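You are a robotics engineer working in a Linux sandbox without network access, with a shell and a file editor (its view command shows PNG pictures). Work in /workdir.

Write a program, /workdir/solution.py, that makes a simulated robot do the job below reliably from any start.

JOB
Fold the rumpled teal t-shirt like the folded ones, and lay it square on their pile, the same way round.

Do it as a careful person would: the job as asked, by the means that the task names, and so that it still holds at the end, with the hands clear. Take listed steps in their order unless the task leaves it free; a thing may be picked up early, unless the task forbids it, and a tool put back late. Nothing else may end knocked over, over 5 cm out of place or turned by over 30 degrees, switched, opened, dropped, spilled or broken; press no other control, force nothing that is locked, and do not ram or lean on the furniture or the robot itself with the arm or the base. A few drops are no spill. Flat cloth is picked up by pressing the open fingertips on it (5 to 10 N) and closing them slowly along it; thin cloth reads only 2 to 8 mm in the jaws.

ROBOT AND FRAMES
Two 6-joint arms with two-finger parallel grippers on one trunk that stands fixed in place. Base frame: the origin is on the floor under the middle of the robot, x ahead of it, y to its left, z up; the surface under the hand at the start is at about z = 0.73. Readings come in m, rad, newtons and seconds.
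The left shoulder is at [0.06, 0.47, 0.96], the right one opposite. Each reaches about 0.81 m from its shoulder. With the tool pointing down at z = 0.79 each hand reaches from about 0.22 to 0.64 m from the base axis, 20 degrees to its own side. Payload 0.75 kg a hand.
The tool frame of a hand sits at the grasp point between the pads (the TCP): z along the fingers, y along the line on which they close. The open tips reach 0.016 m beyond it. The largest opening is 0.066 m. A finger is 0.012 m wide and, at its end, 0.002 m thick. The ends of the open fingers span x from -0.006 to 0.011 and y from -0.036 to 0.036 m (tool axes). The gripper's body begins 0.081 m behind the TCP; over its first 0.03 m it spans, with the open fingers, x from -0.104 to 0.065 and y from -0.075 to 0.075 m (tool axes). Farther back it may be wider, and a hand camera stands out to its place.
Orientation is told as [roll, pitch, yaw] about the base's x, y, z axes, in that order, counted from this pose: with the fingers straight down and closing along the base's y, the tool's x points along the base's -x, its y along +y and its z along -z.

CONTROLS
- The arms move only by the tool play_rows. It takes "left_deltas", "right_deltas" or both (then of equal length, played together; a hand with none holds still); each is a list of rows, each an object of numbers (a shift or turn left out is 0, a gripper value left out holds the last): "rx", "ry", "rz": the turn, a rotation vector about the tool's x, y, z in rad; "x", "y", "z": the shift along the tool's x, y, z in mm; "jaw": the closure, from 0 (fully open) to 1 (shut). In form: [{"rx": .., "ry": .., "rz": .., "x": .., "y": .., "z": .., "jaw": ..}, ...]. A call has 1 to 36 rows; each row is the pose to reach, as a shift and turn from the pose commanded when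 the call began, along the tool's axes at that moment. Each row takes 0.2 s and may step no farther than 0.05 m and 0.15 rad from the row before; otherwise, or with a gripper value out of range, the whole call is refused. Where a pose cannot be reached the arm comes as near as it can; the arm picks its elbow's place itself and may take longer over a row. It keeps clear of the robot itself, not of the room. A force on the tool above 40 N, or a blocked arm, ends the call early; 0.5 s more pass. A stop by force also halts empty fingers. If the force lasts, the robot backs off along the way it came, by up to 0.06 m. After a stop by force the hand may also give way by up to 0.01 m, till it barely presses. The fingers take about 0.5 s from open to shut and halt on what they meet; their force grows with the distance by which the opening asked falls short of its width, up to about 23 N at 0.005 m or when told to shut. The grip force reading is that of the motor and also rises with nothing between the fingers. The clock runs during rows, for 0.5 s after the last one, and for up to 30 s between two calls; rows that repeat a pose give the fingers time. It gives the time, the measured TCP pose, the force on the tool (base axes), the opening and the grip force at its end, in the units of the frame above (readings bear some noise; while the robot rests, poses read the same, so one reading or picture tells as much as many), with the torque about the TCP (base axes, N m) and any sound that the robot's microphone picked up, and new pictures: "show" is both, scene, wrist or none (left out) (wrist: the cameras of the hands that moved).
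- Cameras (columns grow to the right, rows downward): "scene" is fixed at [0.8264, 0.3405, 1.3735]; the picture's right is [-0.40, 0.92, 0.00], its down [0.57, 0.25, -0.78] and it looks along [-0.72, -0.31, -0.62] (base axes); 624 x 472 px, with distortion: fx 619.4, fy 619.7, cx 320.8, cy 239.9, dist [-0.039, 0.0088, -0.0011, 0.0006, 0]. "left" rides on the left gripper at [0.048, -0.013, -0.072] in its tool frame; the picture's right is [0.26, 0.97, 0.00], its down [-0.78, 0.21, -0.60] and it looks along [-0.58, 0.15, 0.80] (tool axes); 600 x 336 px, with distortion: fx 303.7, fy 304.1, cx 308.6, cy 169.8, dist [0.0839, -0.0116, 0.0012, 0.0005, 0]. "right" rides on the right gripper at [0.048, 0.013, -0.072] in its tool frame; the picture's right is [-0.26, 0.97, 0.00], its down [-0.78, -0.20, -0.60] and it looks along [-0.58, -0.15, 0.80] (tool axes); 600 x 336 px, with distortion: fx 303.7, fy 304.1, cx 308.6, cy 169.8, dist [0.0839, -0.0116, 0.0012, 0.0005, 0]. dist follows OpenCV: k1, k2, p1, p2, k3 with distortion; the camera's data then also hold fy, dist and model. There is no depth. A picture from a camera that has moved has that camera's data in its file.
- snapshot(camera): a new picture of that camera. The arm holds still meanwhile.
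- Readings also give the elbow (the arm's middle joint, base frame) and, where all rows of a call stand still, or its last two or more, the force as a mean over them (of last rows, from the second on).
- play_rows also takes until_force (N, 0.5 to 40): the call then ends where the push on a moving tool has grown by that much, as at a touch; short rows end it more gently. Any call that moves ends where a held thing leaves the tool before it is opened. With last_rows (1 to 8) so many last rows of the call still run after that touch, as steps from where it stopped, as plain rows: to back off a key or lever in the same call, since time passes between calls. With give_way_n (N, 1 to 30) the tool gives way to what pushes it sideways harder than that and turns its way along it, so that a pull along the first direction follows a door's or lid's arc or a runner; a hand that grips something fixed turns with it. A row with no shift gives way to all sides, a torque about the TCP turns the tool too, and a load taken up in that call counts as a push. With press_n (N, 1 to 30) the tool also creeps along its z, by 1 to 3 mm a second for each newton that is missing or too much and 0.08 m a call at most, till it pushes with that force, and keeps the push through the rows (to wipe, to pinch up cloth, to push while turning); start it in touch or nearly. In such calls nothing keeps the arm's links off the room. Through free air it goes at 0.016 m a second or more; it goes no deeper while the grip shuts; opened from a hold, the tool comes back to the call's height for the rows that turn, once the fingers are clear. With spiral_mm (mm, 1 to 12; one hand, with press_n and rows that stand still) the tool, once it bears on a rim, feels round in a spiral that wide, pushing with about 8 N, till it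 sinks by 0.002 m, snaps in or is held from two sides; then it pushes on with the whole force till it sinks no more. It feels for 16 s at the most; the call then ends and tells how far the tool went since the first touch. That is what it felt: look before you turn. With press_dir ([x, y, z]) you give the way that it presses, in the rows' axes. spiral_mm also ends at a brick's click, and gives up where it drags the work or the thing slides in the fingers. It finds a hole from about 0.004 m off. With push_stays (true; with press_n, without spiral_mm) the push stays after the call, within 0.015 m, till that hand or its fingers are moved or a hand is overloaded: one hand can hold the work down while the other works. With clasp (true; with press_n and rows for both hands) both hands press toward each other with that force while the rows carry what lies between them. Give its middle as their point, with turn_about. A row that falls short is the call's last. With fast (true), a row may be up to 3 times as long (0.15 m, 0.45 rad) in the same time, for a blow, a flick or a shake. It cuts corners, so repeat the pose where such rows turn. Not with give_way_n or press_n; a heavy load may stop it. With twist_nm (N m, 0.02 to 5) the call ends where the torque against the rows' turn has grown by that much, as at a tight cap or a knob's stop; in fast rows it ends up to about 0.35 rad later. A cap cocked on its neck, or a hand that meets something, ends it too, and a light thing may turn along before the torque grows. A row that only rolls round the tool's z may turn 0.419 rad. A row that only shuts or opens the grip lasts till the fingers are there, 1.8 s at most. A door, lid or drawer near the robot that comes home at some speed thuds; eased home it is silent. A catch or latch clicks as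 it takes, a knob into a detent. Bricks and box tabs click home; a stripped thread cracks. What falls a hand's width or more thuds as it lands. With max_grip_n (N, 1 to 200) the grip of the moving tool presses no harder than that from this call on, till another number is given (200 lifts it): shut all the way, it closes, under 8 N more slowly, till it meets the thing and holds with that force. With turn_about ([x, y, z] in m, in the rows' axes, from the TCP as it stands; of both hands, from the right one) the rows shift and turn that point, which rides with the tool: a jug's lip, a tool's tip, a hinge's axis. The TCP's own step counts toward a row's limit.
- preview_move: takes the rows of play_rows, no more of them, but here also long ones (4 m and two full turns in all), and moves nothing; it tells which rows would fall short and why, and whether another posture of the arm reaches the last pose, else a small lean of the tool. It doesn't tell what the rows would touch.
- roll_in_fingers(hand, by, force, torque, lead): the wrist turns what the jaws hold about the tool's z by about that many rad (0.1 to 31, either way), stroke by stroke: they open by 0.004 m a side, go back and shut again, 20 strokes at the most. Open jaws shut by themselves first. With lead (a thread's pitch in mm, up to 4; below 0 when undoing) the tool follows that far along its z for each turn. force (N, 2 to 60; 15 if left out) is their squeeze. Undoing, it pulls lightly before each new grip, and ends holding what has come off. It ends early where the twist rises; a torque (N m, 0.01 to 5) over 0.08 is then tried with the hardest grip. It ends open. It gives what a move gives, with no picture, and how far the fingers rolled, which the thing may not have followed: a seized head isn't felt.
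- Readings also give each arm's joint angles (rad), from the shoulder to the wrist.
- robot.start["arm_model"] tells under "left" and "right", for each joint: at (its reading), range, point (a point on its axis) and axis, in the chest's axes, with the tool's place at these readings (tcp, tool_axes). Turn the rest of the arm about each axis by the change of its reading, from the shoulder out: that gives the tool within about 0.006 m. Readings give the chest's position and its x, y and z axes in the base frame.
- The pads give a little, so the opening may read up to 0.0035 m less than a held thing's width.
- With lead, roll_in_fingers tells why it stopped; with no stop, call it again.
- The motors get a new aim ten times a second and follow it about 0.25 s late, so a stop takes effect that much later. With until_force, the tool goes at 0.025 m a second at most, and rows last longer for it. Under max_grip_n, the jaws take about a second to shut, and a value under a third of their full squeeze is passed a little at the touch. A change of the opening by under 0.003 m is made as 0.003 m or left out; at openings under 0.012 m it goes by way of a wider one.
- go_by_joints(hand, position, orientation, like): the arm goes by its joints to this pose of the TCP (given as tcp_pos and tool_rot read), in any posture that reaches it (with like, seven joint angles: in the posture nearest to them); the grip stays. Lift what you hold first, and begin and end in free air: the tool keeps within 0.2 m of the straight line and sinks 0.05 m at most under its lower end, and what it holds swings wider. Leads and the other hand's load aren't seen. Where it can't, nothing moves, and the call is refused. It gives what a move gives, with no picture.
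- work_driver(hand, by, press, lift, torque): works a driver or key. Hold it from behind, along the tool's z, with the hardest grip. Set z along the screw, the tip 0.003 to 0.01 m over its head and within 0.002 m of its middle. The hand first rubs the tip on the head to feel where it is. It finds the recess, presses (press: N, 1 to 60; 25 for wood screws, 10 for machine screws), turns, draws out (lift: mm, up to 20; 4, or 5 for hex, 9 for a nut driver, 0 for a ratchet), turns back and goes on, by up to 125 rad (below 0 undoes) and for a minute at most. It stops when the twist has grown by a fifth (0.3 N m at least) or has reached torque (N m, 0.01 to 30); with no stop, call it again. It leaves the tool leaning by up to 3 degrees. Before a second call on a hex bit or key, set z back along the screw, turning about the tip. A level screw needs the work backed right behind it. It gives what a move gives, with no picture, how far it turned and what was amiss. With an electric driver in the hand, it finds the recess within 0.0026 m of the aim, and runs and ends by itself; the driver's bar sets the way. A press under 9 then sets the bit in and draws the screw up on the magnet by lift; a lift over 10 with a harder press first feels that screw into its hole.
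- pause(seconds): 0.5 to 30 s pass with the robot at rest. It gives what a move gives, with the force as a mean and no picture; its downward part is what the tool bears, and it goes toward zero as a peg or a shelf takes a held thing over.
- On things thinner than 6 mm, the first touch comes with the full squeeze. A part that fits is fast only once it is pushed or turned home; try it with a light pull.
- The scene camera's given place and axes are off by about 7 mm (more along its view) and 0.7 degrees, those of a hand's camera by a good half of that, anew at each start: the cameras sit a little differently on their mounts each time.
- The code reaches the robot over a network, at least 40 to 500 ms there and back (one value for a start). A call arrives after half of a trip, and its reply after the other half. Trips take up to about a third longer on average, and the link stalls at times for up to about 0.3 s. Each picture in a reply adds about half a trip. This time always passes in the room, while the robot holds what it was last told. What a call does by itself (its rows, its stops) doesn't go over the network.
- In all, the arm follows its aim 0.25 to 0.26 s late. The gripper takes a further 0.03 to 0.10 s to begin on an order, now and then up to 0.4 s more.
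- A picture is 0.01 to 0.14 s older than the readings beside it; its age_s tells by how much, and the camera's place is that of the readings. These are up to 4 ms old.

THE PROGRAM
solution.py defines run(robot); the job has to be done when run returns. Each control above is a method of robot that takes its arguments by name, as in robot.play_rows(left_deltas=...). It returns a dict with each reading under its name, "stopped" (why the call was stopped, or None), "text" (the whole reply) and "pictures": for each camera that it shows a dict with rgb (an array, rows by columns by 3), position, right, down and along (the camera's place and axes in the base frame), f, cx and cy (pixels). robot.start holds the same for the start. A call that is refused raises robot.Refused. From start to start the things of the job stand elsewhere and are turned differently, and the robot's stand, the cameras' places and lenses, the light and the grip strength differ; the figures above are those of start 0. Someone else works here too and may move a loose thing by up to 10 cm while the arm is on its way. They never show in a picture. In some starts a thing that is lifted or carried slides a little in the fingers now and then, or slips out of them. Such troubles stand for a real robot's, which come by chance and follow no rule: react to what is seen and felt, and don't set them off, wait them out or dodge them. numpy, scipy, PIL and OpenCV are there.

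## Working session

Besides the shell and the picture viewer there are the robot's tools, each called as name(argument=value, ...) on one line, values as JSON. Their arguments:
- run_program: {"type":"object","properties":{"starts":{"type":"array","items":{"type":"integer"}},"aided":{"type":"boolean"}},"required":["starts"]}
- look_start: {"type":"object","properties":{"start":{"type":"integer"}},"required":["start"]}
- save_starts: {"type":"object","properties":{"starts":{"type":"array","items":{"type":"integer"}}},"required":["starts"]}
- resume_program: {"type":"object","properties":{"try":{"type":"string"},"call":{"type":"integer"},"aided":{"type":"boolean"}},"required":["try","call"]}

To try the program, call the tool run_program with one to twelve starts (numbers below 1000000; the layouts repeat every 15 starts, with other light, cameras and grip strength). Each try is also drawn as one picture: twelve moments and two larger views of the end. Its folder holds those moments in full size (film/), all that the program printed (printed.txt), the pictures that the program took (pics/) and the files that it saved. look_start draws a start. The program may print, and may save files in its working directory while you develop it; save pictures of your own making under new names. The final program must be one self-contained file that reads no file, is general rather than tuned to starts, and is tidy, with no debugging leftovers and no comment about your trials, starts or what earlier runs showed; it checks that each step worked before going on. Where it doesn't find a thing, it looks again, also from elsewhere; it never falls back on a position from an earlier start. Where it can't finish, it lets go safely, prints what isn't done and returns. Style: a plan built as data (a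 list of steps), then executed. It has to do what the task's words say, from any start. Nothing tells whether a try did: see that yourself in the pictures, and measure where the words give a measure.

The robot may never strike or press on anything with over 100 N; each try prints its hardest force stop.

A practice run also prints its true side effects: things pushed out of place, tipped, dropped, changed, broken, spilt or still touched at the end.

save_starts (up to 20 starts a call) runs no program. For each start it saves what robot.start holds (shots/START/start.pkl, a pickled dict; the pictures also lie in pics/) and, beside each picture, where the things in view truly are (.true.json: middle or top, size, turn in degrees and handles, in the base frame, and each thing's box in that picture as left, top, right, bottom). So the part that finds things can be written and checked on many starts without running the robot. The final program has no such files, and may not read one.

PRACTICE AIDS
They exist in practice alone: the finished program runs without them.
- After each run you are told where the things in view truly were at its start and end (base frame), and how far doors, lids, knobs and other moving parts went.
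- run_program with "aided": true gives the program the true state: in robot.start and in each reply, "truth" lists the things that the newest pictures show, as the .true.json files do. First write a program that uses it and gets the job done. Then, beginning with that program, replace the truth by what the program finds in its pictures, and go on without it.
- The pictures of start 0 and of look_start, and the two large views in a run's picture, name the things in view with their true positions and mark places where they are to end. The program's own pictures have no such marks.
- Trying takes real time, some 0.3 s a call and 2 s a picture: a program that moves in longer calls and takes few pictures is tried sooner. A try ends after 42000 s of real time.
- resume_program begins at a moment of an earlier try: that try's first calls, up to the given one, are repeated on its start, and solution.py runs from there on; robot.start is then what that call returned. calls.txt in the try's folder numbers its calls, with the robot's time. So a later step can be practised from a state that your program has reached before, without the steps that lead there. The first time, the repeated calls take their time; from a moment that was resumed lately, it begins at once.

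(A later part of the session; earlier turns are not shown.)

View /workdir/viz/m0.png

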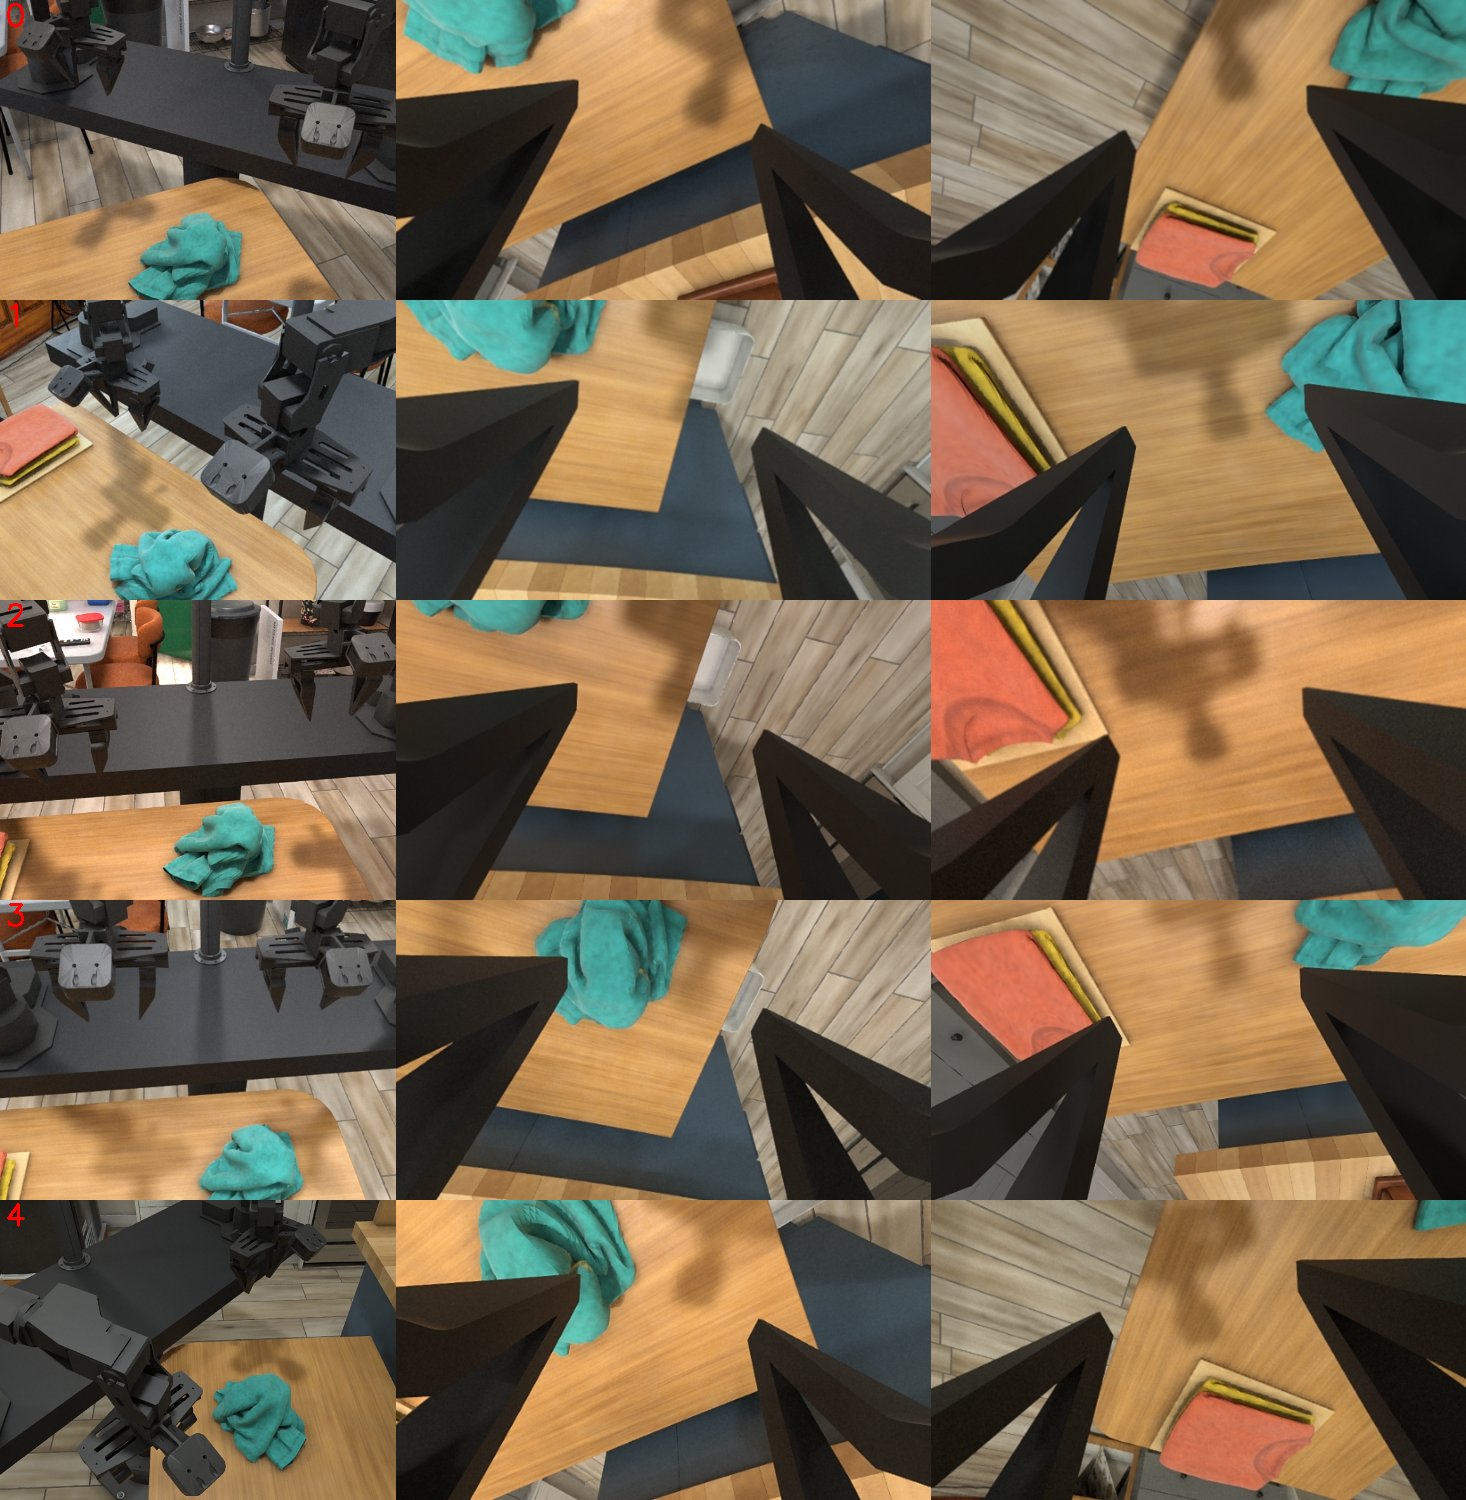

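View /workdir/viz/m1.png

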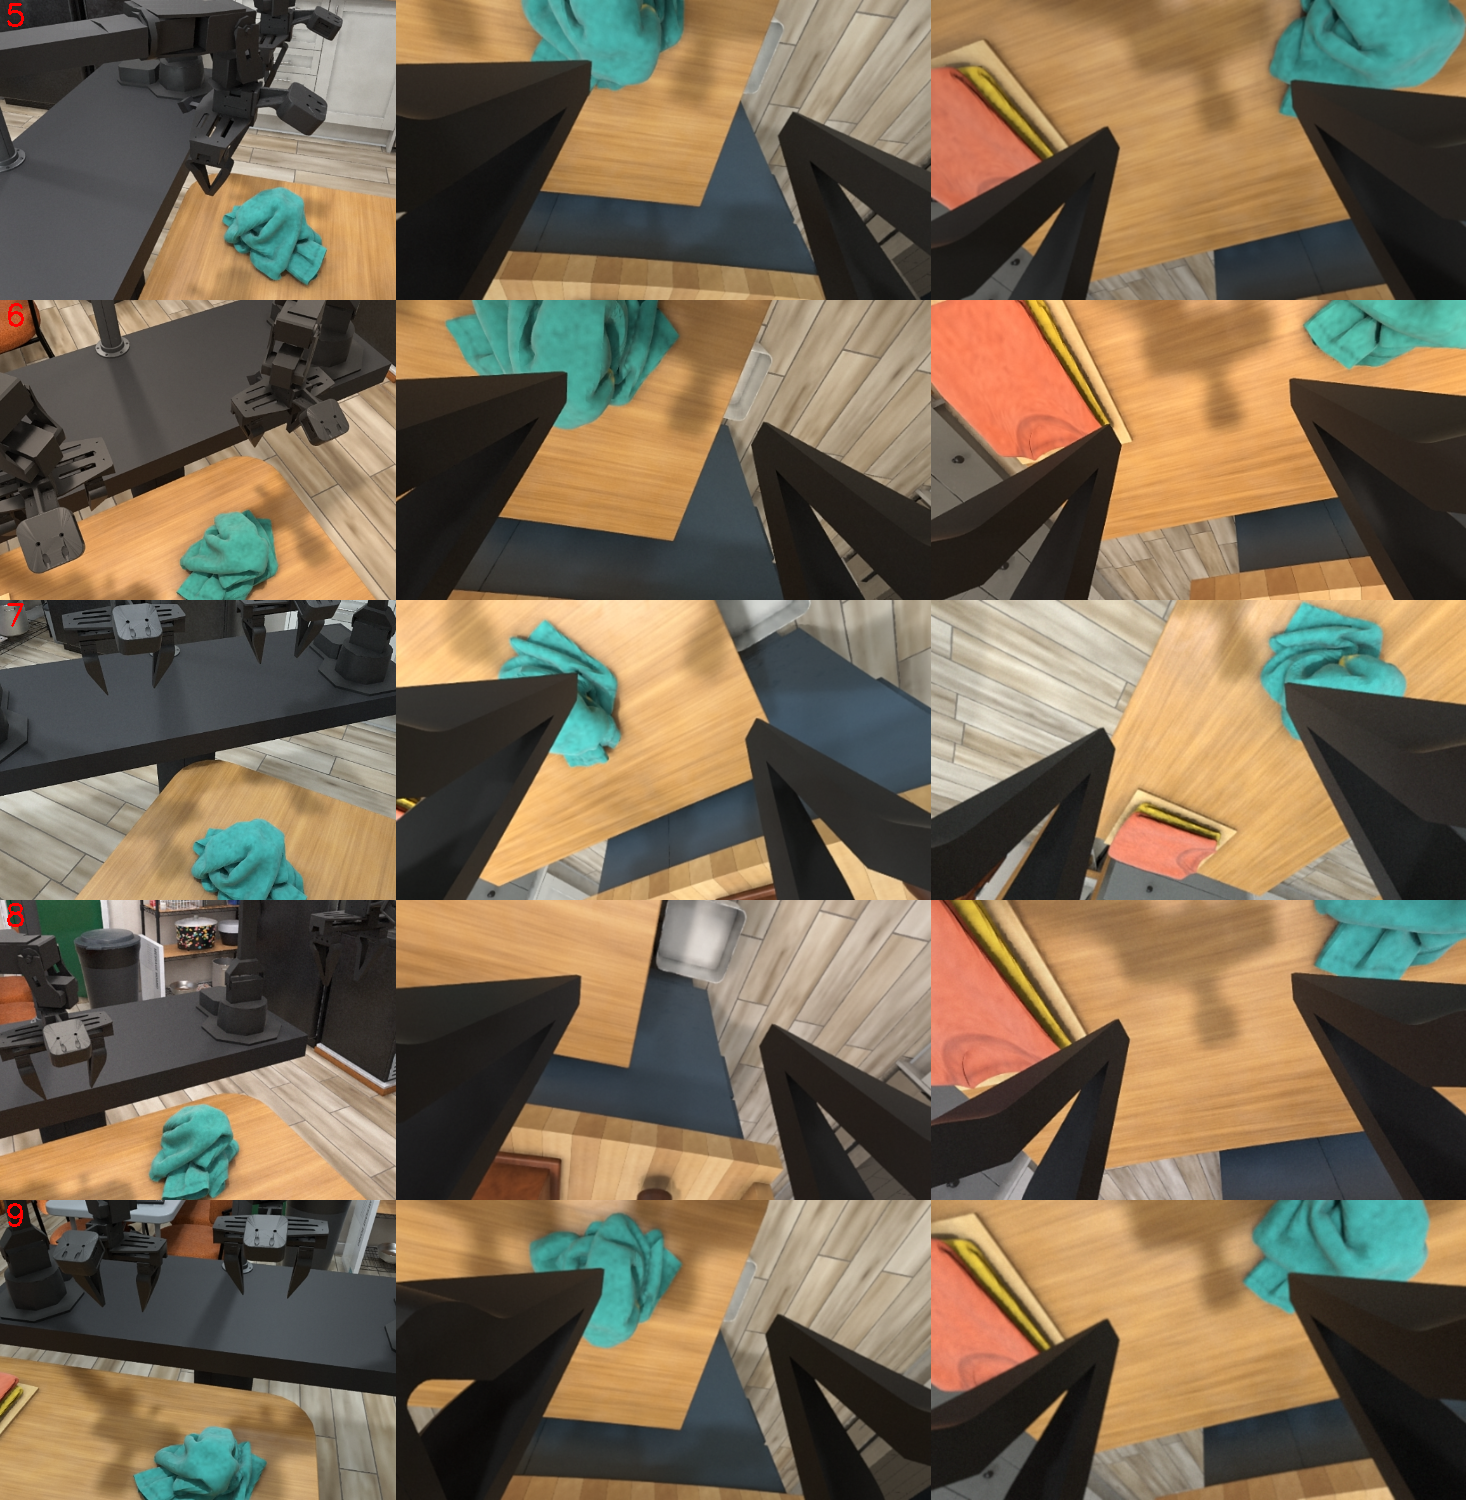

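View /workdir/viz/m2.png

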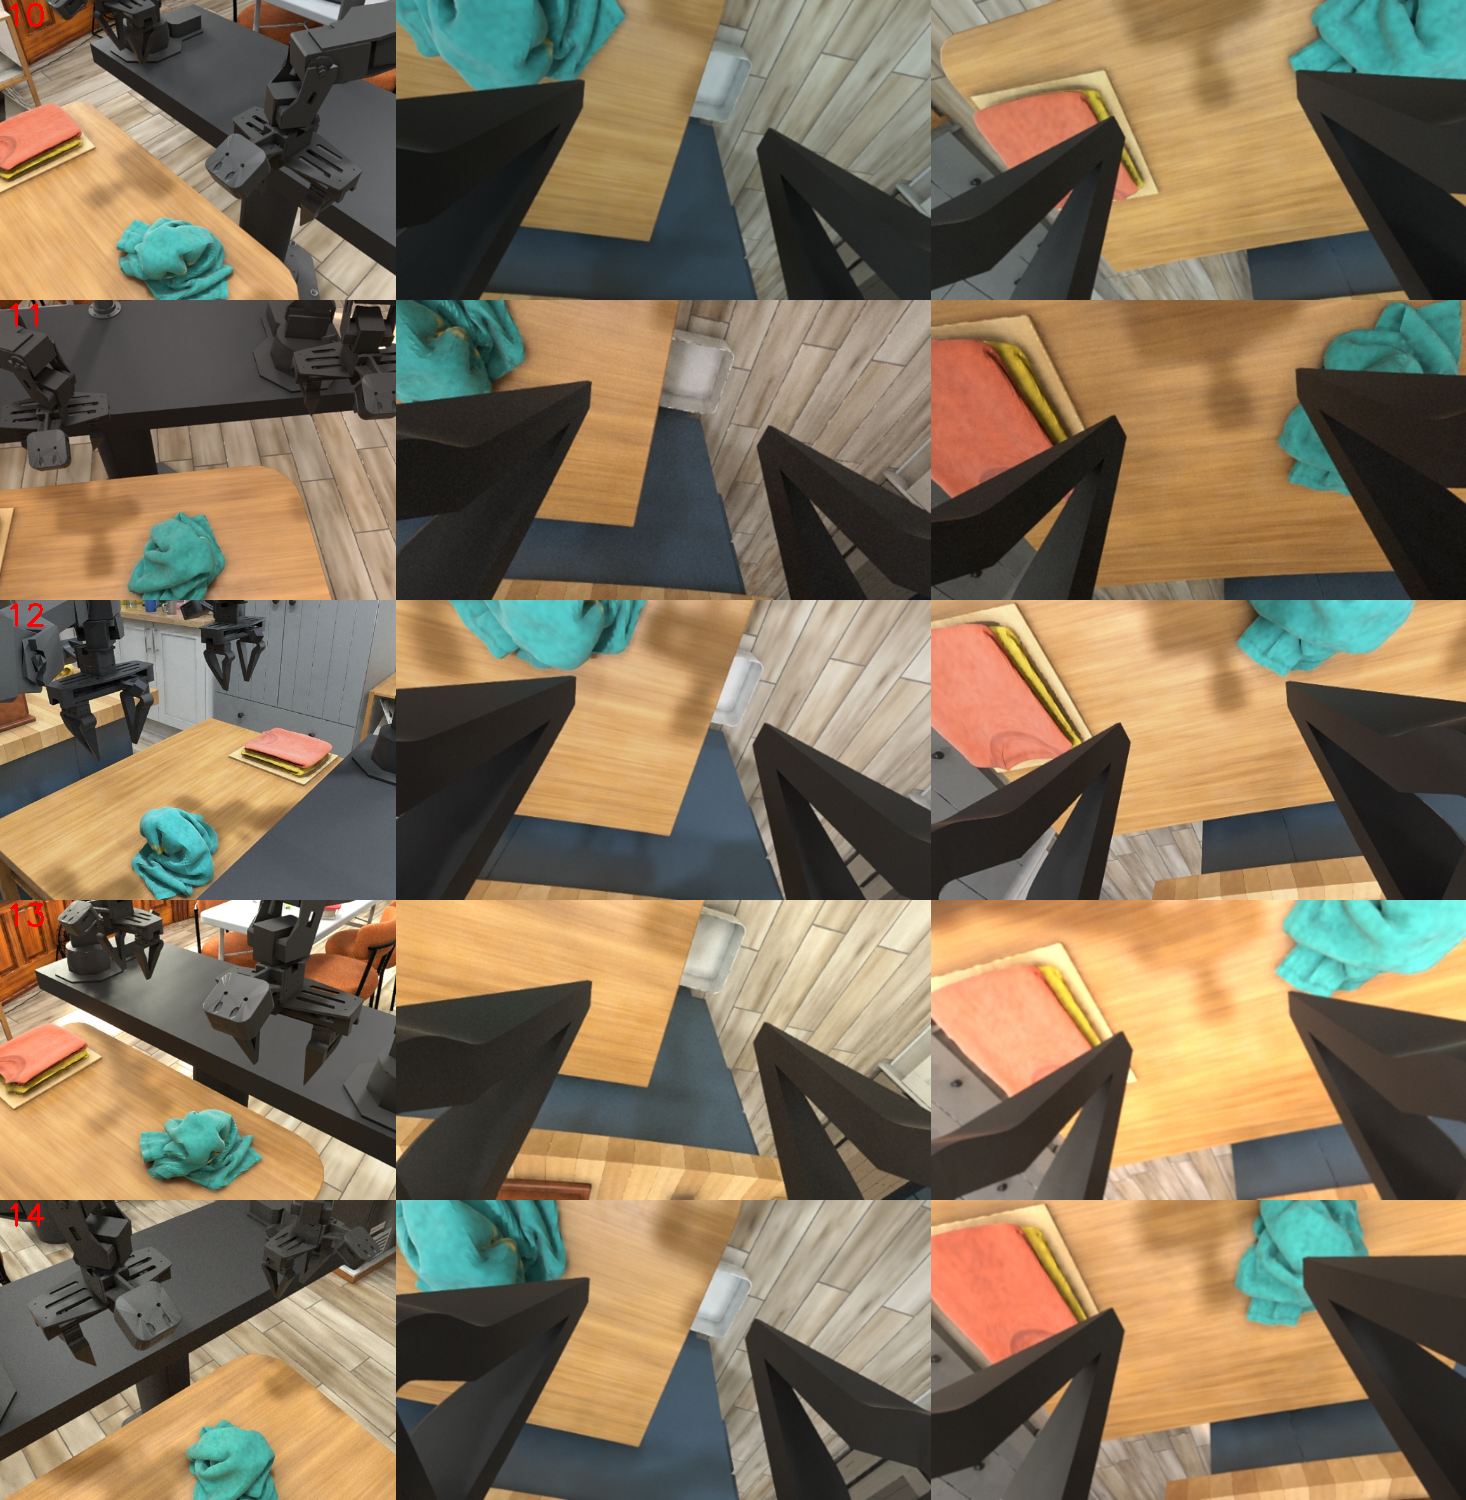

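```bash
cd /workdir; python3 - <<'E'
import json,pickle
for s in range(15):
    t=json.load(open(f'shots/{s}/pics/000_scene.true.json'))
    d=pickle.load(open(f'shots/{s}/start.pkl','rb'))
    print(s, d['left_tcp_pos'], d['right_tcp_pos'], d['pictures']['scene']['position'], d['pictures']['scene']['along'],d['pictures']['scene']['f'], d['chest position'], d['pictures']['left']['f'])
    for th in t['things']:
        th.pop('box',0)
        print('   ',th)
E
python3 -c "import numpy,scipy,cv2,PIL;print(numpy.__version__,scipy.__version__,cv2.__version__,PIL.__version__)"; python3 -c "import mujoco"; python3 -c "import torch"; which gcc g++ cc; python3 -c "import matplotlib"; python3 -c "import numba"
```

```text
0 [0.3952, 0.3195, 1.0299] [0.3441, -0.0853, 1.0361] [0.8264 0.3405 1.3735] [-0.7165 -0.3125 -0.6237] 619.4 [-0.0002, 0.0, 0.96] 303.7
    {'name': 'small teal t-shirt', 'centre': [0.417, 0.136, 0.762], 'corners': [[0.304, 0.142, 0.734], [0.508, 0.048, 0.738], [0.526, 0.136, 0.732], [0.312, 0.198, 0.733]], 'top_z': 0.841, 'own_corners': [[0.346, 0.1, 0.731], [0.409, 0.137, 0.731], [0.502, 0.066, 0.731], [0.335, 0.184, 0.731]], 'lies_open': 0.2, 'neck': [0.503, 0.15, 0.735]}
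    {'name': 'coffee mill', 'centre': [0.721, 0.537, 0.982], 'size': [0.15, 0.15, 0.165], 'yaw': 45.0, 'tilt': 0, 'foot_top_z': [0.9, 1.065]}
1 [0.4005, 0.3057, 1.0437] [0.3519, -0.0302, 0.9657] [0.6782 0.4225 1.4062] [-0.545  -0.4587 -0.7019] 619.4 [-0.0001, 0.0, 0.96] 303.7
    {'name': 'small teal t-shirt', 'centre': [0.434, 0.141, 0.762], 'corners': [[0.343, 0.207, 0.734], [0.463, 0.017, 0.738], [0.526, 0.082, 0.732], [0.38, 0.25, 0.733]], 'top_z': 0.841, 'own_corners': [[0.355, 0.149, 0.731], [0.428, 0.145, 0.731], [0.468, 0.036, 0.731], [0.392, 0.226, 0.731]], 'lies_open': 0.21, 'neck': [0.514, 0.105, 0.735]}
    {'name': 'folded orange t-shirt', 'centre': [0.421, -0.361, 0.769], 'size': [0.189, 0.229, 0.021], 'yaw': -91.0, 'tilt': 0, 'foot_top_z': [0.759, 0.78]}
    {'name': 'folded yellow t-shirt', 'centre': [0.431, -0.36, 0.748], 'size': [0.189, 0.229, 0.021], 'yaw': -94.0, 'tilt': 0, 'foot_top_z': [0.736, 0.76]}
    {'name': 'linen board', 'centre': [0.426, -0.357, 0.734], 'size': [0.21, 0.25, 0.008], 'yaw': -92.0, 'tilt': 0, 'foot_top_z': [0.73, 0.738]}
2 [0.3278, 0.1334, 1.0379] [0.4042, -0.2489, 0.9948] [ 0.832  -0.1302  1.3166] [-0.8233  0.1069 -0.5575] 619.4 [0.0, 0.0001, 0.9601] 303.7
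    {'name': 'small teal t-shirt', 'centre': [0.329, -0.015, 0.762], 'corners': [[0.238, 0.052, 0.734], [0.357, -0.14, 0.738], [0.42, -0.075, 0.732], [0.276, 0.094, 0.733]], 'top_z': 0.841, 'own_corners': [[0.251, -0.007, 0.731], [0.323, -0.011, 0.731], [0.362, -0.121, 0.731], [0.288, 0.07, 0.731]], 'lies_open': 0.21, 'neck': [0.408, -0.051, 0.735]}
    {'name': 'folded orange t-shirt', 'centre': [0.37, -0.51, 0.769], 'size': [0.189, 0.229, 0.021], 'yaw': -89.0, 'tilt': 0, 'foot_top_z': [0.759, 0.78]}
    {'name': 'folded yellow t-shirt', 'centre': [0.38, -0.506, 0.748], 'size': [0.189, 0.229, 0.021], 'yaw': -91.0, 'tilt': 0, 'foot_top_z': [0.736, 0.76]}
    {'name': 'linen board', 'centre': [0.375, -0.505, 0.734], 'size': [0.21, 0.25, 0.008], 'yaw': -90.0, 'tilt': 0, 'foot_top_z': [0.73, 0.738]}
3 [0.2762, 0.0879, 1.0615] [0.3036, -0.1821, 1.0969] [ 0.7089 -0.095   1.4241] [-0.675   0.0619 -0.7352] 619.4 [-0.0, -0.0001, 0.96] 303.7
    {'name': 'small teal t-shirt', 'centre': [0.379, 0.023, 0.762], 'corners': [[0.271, 0.058, 0.734], [0.443, -0.087, 0.738], [0.483, -0.006, 0.732], [0.294, 0.111, 0.733]], 'top_z': 0.841, 'own_corners': [[0.301, 0.007, 0.731], [0.371, 0.025, 0.731], [0.442, -0.068, 0.731], [0.313, 0.091, 0.731]], 'lies_open': 0.21, 'neck': [0.465, 0.012, 0.735]}
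4 [0.3408, 0.0968, 0.9949] [0.4612, -0.3062, 0.9916] [ 0.6842 -0.4428  1.4601] [-0.4584  0.5099 -0.7279] 619.4 [-0.0, 0.0, 0.9598] 303.7
    {'name': 'small teal t-shirt', 'centre': [0.448, -0.013, 0.762], 'corners': [[0.336, -0.031, 0.734], [0.556, -0.081, 0.738], [0.554, 0.009, 0.732], [0.332, 0.026, 0.733]], 'top_z': 0.841, 'own_corners': [[0.386, -0.063, 0.731], [0.441, -0.014, 0.731], [0.546, -0.064, 0.731], [0.359, 0.017, 0.731]], 'lies_open': 0.21, 'neck': [0.529, 0.017, 0.735]}
    {'name': 'folded orange t-shirt', 'centre': [0.793, -0.356, 0.769], 'size': [0.189, 0.229, 0.021], 'yaw': -45.0, 'tilt': 0, 'foot_top_z': [0.759, 0.78]}
    {'name': 'folded yellow t-shirt', 'centre': [0.798, -0.347, 0.748], 'size': [0.189, 0.229, 0.021], 'yaw': -48.0, 'tilt': 0, 'foot_top_z': [0.736, 0.76]}
    {'name': 'linen board', 'centre': [0.794, -0.349, 0.734], 'size': [0.21, 0.25, 0.008], 'yaw': -46.0, 'tilt': 0, 'foot_top_z': [0.73, 0.738]}
5 [0.3419, 0.0926, 1.0446] [0.3171, -0.158, 1.0263] [ 0.3868 -0.5489  1.3345] [-0.1909  0.7896 -0.5831] 619.4 [-0.0002, -0.0, 0.9601] 303.7
    {'name': 'small teal t-shirt', 'centre': [0.391, 0.019, 0.762], 'corners': [[0.281, 0.042, 0.734], [0.468, -0.083, 0.738], [0.499, 0.002, 0.732], [0.297, 0.097, 0.733]], 'top_z': 0.841, 'own_corners': [[0.316, -0.006, 0.731], [0.384, 0.02, 0.731], [0.465, -0.064, 0.731], [0.319, 0.079, 0.731]], 'lies_open': 0.21, 'neck': [0.478, 0.018, 0.735]}
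    {'name': 'folded orange t-shirt', 'centre': [0.378, -0.513, 0.769], 'size': [0.189, 0.229, 0.021], 'yaw': -88.0, 'tilt': 0, 'foot_top_z': [0.759, 0.78]}
6 [0.3349, 0.1157, 1.0004] [0.3575, -0.2173, 1.0585] [ 0.6398 -0.1701  1.4852] [-0.5266  0.2789 -0.803 ] 619.4 [-0.0001, 0.0001, 0.96] 303.7
    {'name': 'small teal t-shirt', 'centre': [0.402, 0.015, 0.762], 'corners': [[0.321, 0.094, 0.734], [0.411, -0.112, 0.738], [0.483, -0.057, 0.732], [0.364, 0.131, 0.733]], 'top_z': 0.841, 'own_corners': [[0.325, 0.035, 0.731], [0.396, 0.02, 0.731], [0.419, -0.094, 0.731], [0.373, 0.105, 0.731]], 'lies_open': 0.21, 'neck': [0.475, -0.032, 0.735]}
    {'name': 'folded orange t-shirt', 'centre': [0.381, -0.512, 0.769], 'size': [0.189, 0.229, 0.021], 'yaw': -91.0, 'tilt': 0, 'foot_top_z': [0.759, 0.78]}
    {'name': 'folded yellow t-shirt', 'centre': [0.391, -0.51, 0.748], 'size': [0.189, 0.229, 0.021], 'yaw': -94.0, 'tilt': 0, 'foot_top_z': [0.736, 0.76]}
    {'name': 'linen board', 'centre': [0.386, -0.507, 0.734], 'size': [0.21, 0.25, 0.008], 'yaw': -92.0, 'tilt': 0, 'foot_top_z': [0.73, 0.738]}
7 [0.2746, 0.0946, 1.0597] [0.3164, -0.1586, 1.0721] [ 0.8057 -0.2126  1.359 ] [-0.7148  0.2373 -0.6578] 619.4 [-0.0001, -0.0, 0.96] 303.7
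    {'name': 'small teal t-shirt', 'centre': [0.47, -0.016, 0.762], 'corners': [[0.386, -0.092, 0.734], [0.597, -0.013, 0.738], [0.546, 0.061, 0.732], [0.351, -0.047, 0.733]], 'top_z': 0.841, 'own_corners': [[0.445, -0.091, 0.731], [0.464, -0.021, 0.731], [0.58, -0.005, 0.731], [0.378, -0.039, 0.731]], 'lies_open': 0.21, 'neck': [0.521, 0.054, 0.735]}
8 [0.4148, 0.4367, 1.0927] [0.3526, -0.0232, 0.9653] [ 0.8838 -0.0604  1.2943] [-0.7736  0.3933 -0.4968] 619.4 [-0.0001, -0.0, 0.9601] 303.7
    {'name': 'small teal t-shirt', 'centre': [0.351, 0.192, 0.762], 'corners': [[0.24, 0.217, 0.734], [0.426, 0.089, 0.739], [0.458, 0.173, 0.732], [0.258, 0.271, 0.733]], 'top_z': 0.841, 'own_corners': [[0.275, 0.168, 0.731], [0.343, 0.194, 0.731], [0.422, 0.108, 0.731], [0.279, 0.253, 0.731]], 'lies_open': 0.21, 'neck': [0.437, 0.19, 0.735]}
    {'name': 'folded orange t-shirt', 'centre': [0.37, -0.31, 0.769], 'size': [0.189, 0.229, 0.021], 'yaw': -89.0, 'tilt': 0, 'foot_top_z': [0.759, 0.78]}
    {'name': 'folded yellow t-shirt', 'centre': [0.38, -0.305, 0.748], 'size': [0.189, 0.229, 0.021], 'yaw': -91.0, 'tilt': 0, 'foot_top_z': [0.736, 0.76]}
    {'name': 'linen board', 'centre': [0.375, -0.305, 0.734], 'size': [0.21, 0.25, 0.008], 'yaw': -90.0, 'tilt': 0, 'foot_top_z': [0.73, 0.738]}
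9 [0.281, 0.0715, 1.0597] [0.3232, -0.1452, 1.0305] [0.7965 0.0626 1.3459] [-0.7565 -0.1389 -0.639 ] 601.7 [-0.0, -0.0002, 0.9601] 303.7
    {'name': 'small teal t-shirt', 'centre': [0.415, 0.014, 0.762], 'corners': [[0.325, 0.083, 0.734], [0.44, -0.111, 0.738], [0.504, -0.048, 0.732], [0.363, 0.125, 0.733]], 'top_z': 0.841, 'own_corners': [[0.336, 0.024, 0.731], [0.409, 0.018, 0.731], [0.445, -0.093, 0.731], [0.375, 0.1, 0.731]], 'lies_open': 0.21, 'neck': [0.493, -0.024, 0.735]}
10 [0.3726, 0.2604, 1.014] [0.3312, -0.1266, 1.0574] [0.6697 0.4243 1.4062] [-0.4911 -0.5391 -0.6843] 619.4 [0.0, -0.0001, 0.9599] 303.7
    {'name': 'small teal t-shirt', 'centre': [0.43, 0.09, 0.762], 'corners': [[0.359, 0.178, 0.734], [0.426, -0.037, 0.738], [0.503, 0.01, 0.732], [0.406, 0.21, 0.733]], 'top_z': 0.841, 'own_corners': [[0.356, 0.119, 0.731], [0.426, 0.096, 0.731], [0.436, -0.02, 0.731], [0.412, 0.183, 0.731]], 'lies_open': 0.21, 'neck': [0.498, 0.036, 0.735]}
    {'name': 'folded orange t-shirt', 'centre': [0.479, -0.411, 0.769], 'size': [0.189, 0.229, 0.021], 'yaw': -93.0, 'tilt': 0, 'foot_top_z': [0.759, 0.78]}
    {'name': 'folded yellow t-shirt', 'centre': [0.489, -0.411, 0.748], 'size': [0.189, 0.229, 0.021], 'yaw': -95.0, 'tilt': 0, 'foot_top_z': [0.736, 0.76]}
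11 [0.3889, 0.3997, 1.0432] [0.3535, -0.01, 0.9644] [0.7615 0.1559 1.4852] [-0.5709  0.0692 -0.8181] 619.4 [0.0001, 0.0, 0.96] 303.7
    {'name': 'small teal t-shirt', 'centre': [0.495, 0.141, 0.762], 'corners': [[0.382, 0.148, 0.734], [0.586, 0.052, 0.738], [0.604, 0.14, 0.732], [0.39, 0.204, 0.733]], 'top_z': 0.841, 'own_corners': [[0.424, 0.105, 0.731], [0.487, 0.142, 0.731], [0.58, 0.07, 0.731], [0.414, 0.19, 0.731]], 'lies_open': 0.21, 'neck': [0.581, 0.153, 0.735]}
    {'name': 'folded orange t-shirt', 'centre': [0.442, -0.314, 0.769], 'size': [0.189, 0.229, 0.021], 'yaw': -91.0, 'tilt': 0, 'foot_top_z': [0.759, 0.78]}
    {'name': 'folded yellow t-shirt', 'centre': [0.452, -0.313, 0.748], 'size': [0.189, 0.229, 0.021], 'yaw': -94.0, 'tilt': 0, 'foot_top_z': [0.736, 0.76]}
    {'name': 'linen board', 'centre': [0.448, -0.31, 0.734], 'size': [0.21, 0.25, 0.008], 'yaw': -92.0, 'tilt': 0, 'foot_top_z': [0.73, 0.738]}
12 [0.3341, 0.1176, 1.0359] [0.319, -0.1541, 1.069] [-0.0808  0.4344  1.2801] [ 0.5551 -0.6925 -0.4608] 619.4 [-0.0, -0.0001, 0.9599] 303.7
    {'name': 'small teal t-shirt', 'centre': [0.343, -0.004, 0.762], 'corners': [[0.25, 0.06, 0.734], [0.375, -0.127, 0.738], [0.436, -0.061, 0.732], [0.286, 0.104, 0.733]], 'top_z': 0.841, 'own_corners': [[0.264, 0.002, 0.731], [0.337, 0.0, 0.731], [0.379, -0.109, 0.731], [0.299, 0.08, 0.731]], 'lies_open': 0.2, 'neck': [0.423, -0.038, 0.735]}
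13 [0.3915, 0.3595, 1.0686] [0.2901, -0.0036, 1.0489] [0.7196 0.5098 1.3561] [-0.6339 -0.4998 -0.5902] 619.4 [0.0001, -0.0001, 0.9598] 303.7
    {'name': 'small teal t-shirt', 'centre': [0.343, 0.196, 0.762], 'corners': [[0.246, 0.255, 0.734], [0.381, 0.075, 0.738], [0.438, 0.145, 0.732], [0.279, 0.301, 0.733]], 'top_z': 0.841, 'own_corners': [[0.263, 0.198, 0.731], [0.336, 0.2, 0.731], [0.384, 0.094, 0.731], [0.294, 0.277, 0.731]], 'lies_open': 0.21, 'neck': [0.425, 0.167, 0.735]}
    {'name': 'folded orange t-shirt', 'centre': [0.379, -0.308, 0.769], 'size': [0.189, 0.229, 0.021], 'yaw': -90.0, 'tilt': 0, 'foot_top_z': [0.759, 0.78]}
    {'name': 'folded yellow t-shirt', 'centre': [0.389, -0.305, 0.748], 'size': [0.189, 0.229, 0.021], 'yaw': -92.0, 'tilt': 0, 'foot_top_z': [0.736, 0.76]}
    {'name': 'linen board', 'centre': [0.384, -0.303, 0.734], 'size': [0.21, 0.25, 0.008], 'yaw': -91.0, 'tilt': 0, 'foot_top_z': [0.73, 0.738]}
14 [0.34, 0.1006, 1.0156] [0.3465, -0.234, 1.0938] [ 0.6654 -0.3483  1.4385] [-0.5154  0.4012 -0.7572] 619.4 [0.0001, -0.0001, 0.9597] 303.7
    {'name': 'small teal t-shirt', 'centre': [0.448, -0.113, 0.762], 'corners': [[0.336, -0.104, 0.734], [0.537, -0.204, 0.738], [0.557, -0.116, 0.732], [0.345, -0.048, 0.733]], 'top_z': 0.841, 'own_corners': [[0.377, -0.147, 0.731], [0.441, -0.112, 0.731], [0.532, -0.186, 0.731], [0.368, -0.063, 0.731]], 'lies_open': 0.21, 'neck': [0.534, -0.102, 0.735]}
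2.3.5 1.16.1 4.12.0 12.3.0Traceback (most recent call last):
  File "<string>", line 1, in <module>
    import torch
ModuleNotFoundError: No module named 'torch'
which: no gcc in (/usr/local/sbin:/usr/local/bin:/usr/sbin:/usr/bin:/sbin:/bin)
which: no g++ in (/usr/local/sbin:/usr/local/bin:/usr/sbin:/usr/bin:/sbin:/bin)
which: no cc in (/usr/local/sbin:/usr/local/bin:/usr/sbin:/usr/bin:/sbin:/bin)
Traceback (most recent call last):
  File "<string>", line 1, in <module>
    import matplotlib
ModuleNotFoundError: No module named 'matplotlib'
Traceback (most recent call last):
  File "<string>", line 1, in <module>
    import numba
ModuleNotFoundError: No module named 'numba'
```

```bash
cd /workdir; cat > solution.py <<'E'
import numpy as np, pickle, time, os
from scipy.spatial.transform import Rotation as Rot
R0=np.diag([-1.,1,-1])
def rpy(r): return Rot.from_euler('xyz',r).as_matrix()@R0
def run(robot):
    print(os.getcwd(), [a for a in dir(robot) if not a.startswith('_')])
    s=robot.start
    cmd={h:(np.array(s[h+'_tcp_pos']),rpy(s[h+'_tool_rot'])) for h in ('left','right')}
    log=[s]
    def go(tg,jaw=None,show='both'):
        n=1
        for h,(p,R) in tg.items():
            p0,Ra=cmd[h]
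            n=max(n,int(np.ceil(np.linalg.norm(p-p0)/0.04)),int(np.ceil(np.linalg.norm(Rot.from_matrix(Ra.T@R).as_rotvec())/0.13)))
        kw={}
        for h,(p,R) in tg.items():
            p0,Ra=cmd[h]
            d=Ra.T@(p-p0)*1000; r=Rot.from_matrix(Ra.T@R).as_rotvec()
            rows=[]
            for i in list(range(1,n+1))+[n,n]:
                row=dict(zip(('x','y','z','rx','ry','rz'),map(float,np.r_[d,r]*i/n)))
                if jaw is not None: row['jaw']=jaw
                rows.append(row)
            kw[h+'_deltas']=rows
            cmd[h]=(p,R)
        t=time.time()
        o=robot.play_rows(show=show,**kw)
        print('real',time.time()-t,'cmd',{h:v[0] for h,v in tg.items()}); print(o['text']); print(list(o.keys()))
        log.append(o)
        return o
    A=np.array
    go({'left':(A([0.35,0.25,1.15]),rpy([0,0,0])),'right':(A([0.35,-0.25,1.15]),rpy([0,0,0]))})
    go({'left':(A([0.45,0.2,1.25]),rpy([0,-0.5,0])),'right':(A([0.45,-0.2,1.25]),rpy([0,-0.5,0]))})
    go({'left':(A([0.45,0.2,1.25]),rpy([0,-0.5,0])),'right':(A([0.45,-0.2,1.25]),rpy([0,-0.5,0]))},jaw=1)
    go({'left':(A([0.42,0.2,1.2]),rpy([0,-0.9,-0.6])),'right':(A([0.42,-0.2,1.2]),rpy([0,-0.9,0.6]))},jaw=1)
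    go({'left':(A([0.42,0.3,1.2]),rpy([0,-0.9,0])),'right':(A([0.42,-0.45,1.0]),rpy([0,-0.9,0]))},jaw=1)
    print(robot.preview_move(left_deltas=[dict(x=0,y=0,z=600)]))
    pickle.dump(log,open('log.pkl','wb'))
E
```

```text
(no output)
```

run_program(starts=[1], aided=true)

```text
start 1: the program ran to its end; ended at 13 s after 6 calls; force stops 0; side effects: none; picture: runs/003_start1/film.png
truly, at the start (base frame, m): small teal t-shirt middle [0.434, 0.141, 0.762], its own corners (two of the hem, then the upper outer ends) [[0.355, 0.149, 0.731], [0.428, 0.145, 0.731], [0.468, 0.036, 0.731], [0.392, 0.226, 0.731]], the middle of its top edge [0.514, 0.105, 0.735], 21% lying open; folded orange t-shirt middle [0.421, -0.361, 0.769], turned -91.0 degrees; folded yellow t-shirt middle [0.431, -0.36, 0.748], turned -94.0 degrees; linen board middle [0.426, -0.357, 0.734], turned -92.0 degrees
truly, at the end (base frame, m): small teal t-shirt middle [0.434, 0.141, 0.762], its own corners (two of the hem, then the upper outer ends) [[0.355, 0.149, 0.731], [0.428, 0.145, 0.731], [0.468, 0.036, 0.731], [0.392, 0.226, 0.731]], the middle of its top edge [0.514, 0.105, 0.735], 21% lying open; folded orange t-shirt middle [0.421, -0.361, 0.769], turned -91.0 degrees; folded yellow t-shirt middle [0.431, -0.36, 0.748], turned -94.0 degrees; linen board middle [0.426, -0.357, 0.734], turned -92.0 degrees
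1, 4.5]
left_mean force: [7.79, -6.55, 4.68]
left_moment: [-0.16, -0.17, -0.2]
left_gripper_width: 0.0
left_grasp_force: 24.4
left_joint angles: [0.702, -0.302, 0.0, 1.688, -0.56, 1.121, 0.768]
left_elbow: [0.035, 0.491, 1.2641]
right_tcp_pos: [0.3976, -0.4549, 0.9954]
right_tool_rot: [0.035, -0.862, -0.026]
right_ft_force: [-0.5, 2.2, 6.1]
right_mean force: [-0.7, 1.08, 5.34]
right_moment: [-0.09, 0.33, -0.02]
right_gripper_width: 0.0
right_grasp_force: 24.1
right_joint angles: [0.066, -0.476, 0.0, 2.491, -0.131, 0.269, 0.185]
right_elbow: [-0.0253, -0.4759, 1.254]
left joints allow a turn about the tool's z of: [3.84, -2.269]
right joints allow a turn about the tool's z of: [2.793, -3.316]
chest position: [-0.0001, 0.0, 0.96]
chest axes: [[1.0, 0.0, 0.0], [0.0, 1.0, 0.0], [0.0, 0.0, 1.0]]
['stopped', 'text', 'time_s', 'left_tcp_pos', 'left_tool_rot', 'left_ft_force', 'left_mean force', 'left_moment', 'left_gripper_width', 'left_grasp_force', 'left_joint angles', 'left_elbow', 'right_tcp_pos', 'right_tool_rot', 'right_ft_force', 'right_mean force', 'right_moment', 'right_gripper_width', 'right_grasp_force', 'right_joint angles', 'right_elbow', "left joints allow a turn about the tool's z of", "right joints allow a turn about the tool's z of", 'chest position', 'chest axes', 'truth', 'pictures']
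{'stopped': None, 'text': 'left hand would fall short: row 1 (row 1: joint 2 at its end (1 is at the shoulder); short by 0.092 m and 0.0 rad; no clear posture reaches the last pose from here)', 'left hand would fall short': 'row 1 (row 1: joint 2 at its end (1 is at the shoulder); short by 0.092 m and 0.0 rad; no clear posture reaches the last pose from here)', 'truth': [{'name': 'small teal t-shirt', 'centre': [0.434, 0.141, 0.762], 'corners': [[0.343, 0.207, 0.734], [0.463, 0.017, 0.738], [0.526, 0.082, 0.732], [0.38, 0.25, 0.733]], 'top_z': 0.841, 'own_corners': [[0.355, 0.149, 0.731], [0.428, 0.145, 0.731], [0.468, 0.036, 0.731], [0.392, 0.226, 0.731]], 'lies_open': 0.21, 'neck': [0.514, 0.105, 0.735]}, {'name': 'folded orange t-shirt', 'centre': [0.421, -0.361, 0.769], 'size': [0.189, 0.229, 0.021], 'yaw': -91.0, 'tilt': 0, 'foot_top_z': [0.759, 0.78]}, {'name': 'folded yellow t-shirt', 'centre': [0.431, -0.36, 0.748], 'size': [0.189, 0.229, 0.021], 'yaw': -94.0, 'tilt': 0, 'foot_top_z': [0.736, 0.76]}, {'name': 'linen board', 'centre': [0.426, -0.357, 0.734], 'size': [0.21, 0.25, 0.008], 'yaw': -92.0, 'tilt': 0, 'foot_top_z': [0.73, 0.738]}], 'pictures': {}}
```

```bash
cd /workdir; ls -R runs/003_start1; cat runs/003_start1/calls.txt; grep -E "^real|tcp_pos|tool_rot|ft_force|^/" runs/003_start1/printed.txt; head -c 1500 runs/003_start1/printed.txt
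```

```text
runs/003_start1:
calls.txt
film
film.png
log.pkl
pics
printed.txt
solution.py

runs/003_start1/film:
00_0s.png
01_3s.png
02_3s.png
03_4s.png
04_4s.png
05_6s.png
06_6s.png
07_9s.png
08_9s.png
09_12s.png
10_12s.png
11_13s.png

runs/003_start1/pics:
000_left.json
000_left.png
000_right.json
000_right.png
000_scene.json
000_scene.png
001_left.json
001_left.png
001_right.json
001_right.png
001_scene.json
001_scene.png
002_left.json
002_left.png
002_right.json
002_right.png
002_scene.json
002_scene.png
003_left.json
003_left.png
003_right.json
003_right.png
003_scene.json
003_scene.png
004_left.json
004_left.png
004_right.json
004_right.png
004_scene.json
004_scene.png
005_left.json
005_left.png
005_right.json
005_right.png
005_scene.json
005_scene.png
1 2.6 s play_rows
2 4.5 s play_rows
3 6.3 s play_rows
4 9.0 s play_rows
5 12.0 s play_rows
6 12.4 s preview_move
/workdir/runs/003_start1 ['Refused', 'start']
real 7.0725109577178955 cmd {'left': array([0.35, 0.25, 1.15]), 'right': array([ 0.35, -0.25,  1.15])}
left_tcp_pos: [0.351, 0.2504, 1.1463]
left_tool_rot: [0.007, 0.002, 0.002]
left_ft_force: [-6.5, 5.6, -9.1]
right_tcp_pos: [0.352, -0.2494, 1.1407]
right_tool_rot: [-0.005, 0.019, -0.004]
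right_ft_force: [1.3, 1.5, -6.2]
['stopped', 'text', 'time_s', 'left_tcp_pos', 'left_tool_rot', 'left_ft_force', 'left_mean force', 'left_moment', 'left_gripper_width', 'left_grasp_force', 'left_joint angles', 'left_elbow', 'right_tcp_pos', 'right_tool_rot', 'right_ft_force', 'right_mean force', 'right_moment', 'right_gripper_width', 'right_grasp_force', 'right_joint angles', 'right_elbow', "left joints allow a turn about the tool's z of", "right joints allow a turn about the tool's z of", 'chest position', 'chest axes', 'truth', 'pictures']
real 6.491717338562012 cmd {'left': array([0.45, 0.2 , 1.25]), 'right': array([ 0.45, -0.2 ,  1.25])}
left_tcp_pos: [0.4369, 0.2054, 1.2413]
left_tool_rot: [0.0, -0.454, 0.002]
left_ft_force: [-5.7, 5.9, -7.1]
right_tcp_pos: [0.4397, -0.2122, 1.2458]
right_tool_rot: [0.021, -0.454, -0.012]
right_ft_force: [-2.2, -3.7, -1.1]
['stopped', 'text', 'time_s', 'left_tcp_pos', 'left_tool_rot', 'left_ft_force', 'left_moment', 'left_gripper_width', 'left_grasp_force', 'left_joint angles', 'left_elbow', 'left hand out of reach, approached as far as the arm can', 'right_tcp_pos', 'right_tool_rot', 'right_ft_force', 'right_moment', 'right_gripper_width', 'right_grasp_force', 'right_joint angles', 'right_elbow', 'right hand out of reach, approached as far as the arm can', "left joints allow a turn about the tool's z of", "right joints allow a turn about the tool's z of", 'chest position', 'chest axes', 'truth', 'pictures']
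real 5.136310338973999 cmd {'left': array([0.45, 0.2 , 1.25]), 'right': array([ 0.45, -0.2 ,  1.25])}
left_tcp_pos: [0.4366, 0.2047, 1.2414]
left_tool_rot: [-0.002, -0.454, 0.0]
left_ft_force: [-6.6, 6.2, -6.6]
right_tcp_pos: [0.4394, -0.2113, 1.2464]
right_tool_rot: [0.014, -0.459, -0.011]
right_ft_force: [-0.9, -1.7, -0.3]
['stopped', 'text', 'time_s', 'left_tcp_pos', 'left_tool_rot', 'left_ft_force', 'left_mean force', 'left_moment', 'left_gripper_width', 'left_grasp_force', 'left_joint angles', 'left_elbow', 'right_tcp_pos', 'right_tool_rot', 'right_ft_force', 'right_mean force', 'right_moment', 'right_gripper_width', 'right_grasp_force', 'right_joint angles', 'right_elbow', "left joints allow a turn about the tool's z of", "right joints allow a turn about the tool's z of", 'chest position', 'chest axes', 'truth', 'pictures']
real 7.1115522384643555 cmd {'left': array([0.42, 0.2 , 1.2 ]), 'right': array([ 0.42, -0.2 ,  1.2 ])}
left_tcp_pos: [0.4084, 0.2014, 1.1835]
left_tool_rot: [-0.033, -0.838, -0.571]
left_ft_force: [8.7, -8.7, 7.8]
right_tcp_pos: [0.4107, -0.2053, 1.1866]
right_tool_rot: [0.058, -0.843, 0.555]
right_ft_force: [7.8, 7.3, 7.3]
['stopped', 'text', 'time_s', 'left_tcp_pos', 'left_tool_rot', 'left_ft_force', 'left_mean force', 'left_moment', 'left_gripper_width', 'left_grasp_force', 'left_joint angles', 'left_elbow', 'right_tcp_pos', 'right_tool_rot', 'right_ft_force', 'right_mean force', 'right_moment', 'right_gripper_width', 'right_grasp_force', 'right_joint angles', 'right_elbow', "left joints allow a turn about the tool's z of", "right joints allow a turn about the tool's z of", 'chest position', 'chest axes', 'truth', 'pictures']
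real 7.222604990005493 cmd {'left': array([0.42, 0.3 , 1.2 ]), 'right': array([ 0.42, -0.45,  1.  ])}
left_tcp_pos: [0.4088, 0.3002, 1.1859]
left_tool_rot: [0.012, -0.84, -0.019]
left_ft_force: [7.9, -7.1, 4.5]
right_tcp_pos: [0.3976, -0.4549, 0.9954]
right_tool_rot: [0.035, -0.862, -0.026]
right_ft_force: [-0.5, 2.2, 6.1]
['stopped', 'text', 'time_s', 'left_tcp_pos', 'left_tool_rot', 'left_ft_force', 'left_mean force', 'left_moment', 'left_gripper_width', 'left_grasp_force', 'left_joint angles', 'left_elbow', 'right_tcp_pos', 'right_tool_rot', 'right_ft_force', 'right_mean force', 'right_moment', 'right_gripper_width', 'right_grasp_force', 'right_joint angles', 'right_elbow', "left joints allow a turn about the tool's z of", "right joints allow a turn about the tool's z of", 'chest position', 'chest axes', 'truth', 'pictures']
/workdir/runs/003_start1 ['Refused', 'start']
real 7.0725109577178955 cmd {'left': array([0.35, 0.25, 1.15]), 'right': array([ 0.35, -0.25,  1.15])}
time_s: 2.6
left_tcp_pos: [0.351, 0.2504, 1.1463]
left_tool_rot: [0.007, 0.002, 0.002]
left_ft_force: [-6.5, 5.6, -9.1]
left_mean force: [-5.4, 5.14, -9.2]
left_moment: [-0.13, -0.31, -0.01]
left_gripper_width: 0.066
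left_grasp_force: 0.0
left_joint angles: [0.649, 0.07, 0.0, 1.194, -0.003, 1.885, 0.649]
left_elbow: [0.1241, 0.4221, 1.2549]
right_tcp_pos: [0.352, -0.2494, 1.1407]
right_tool_rot: [-0.005, 0.019, -0.004]
right_ft_force: [1.3, 1.5, -6.2]
right_mean force: [0.54, 0.95, -5.88]
right_moment: [0.16, -0.32, -0.05]
right_gripper_width: 0.066
right_grasp_force: 0.0
right_joint angles: [0.642, 0.075, 0.0, 1.204, 0.009, 1.88, 0.648]
right_elbow: [0.126, -0.421, 1.255]
left joints allow a turn about the tool's z of: [3.665, -2.269]
right joints allow a turn about the tool's z of: [2.269, -3.665]
chest position: [-0.0001, 0.0, 0.96]
chest axes: [[1.0, 0.0, 0.0], [0.0, 1.0, 0.0], [0.0, 0.0, 1.0]]
['stopped', 'text', 'time_s', 'left_tcp_pos', 'left_tool_rot', 'left_ft_force', 'left_mean force', 'left_moment', 'left_gripper_width', 'left_grasp_force', 'left_joint angles', 'left_elbow', 'right_tcp_pos', 'right_tool_rot', 'right_ft_force', 'right_mean force', 'right_moment', 'right_gripper_width', 'right_grasp_force', 'right_joint angles', 'right_elbow', "left joints allow a turn about the tool's z of", "right joints allow a turn a
```

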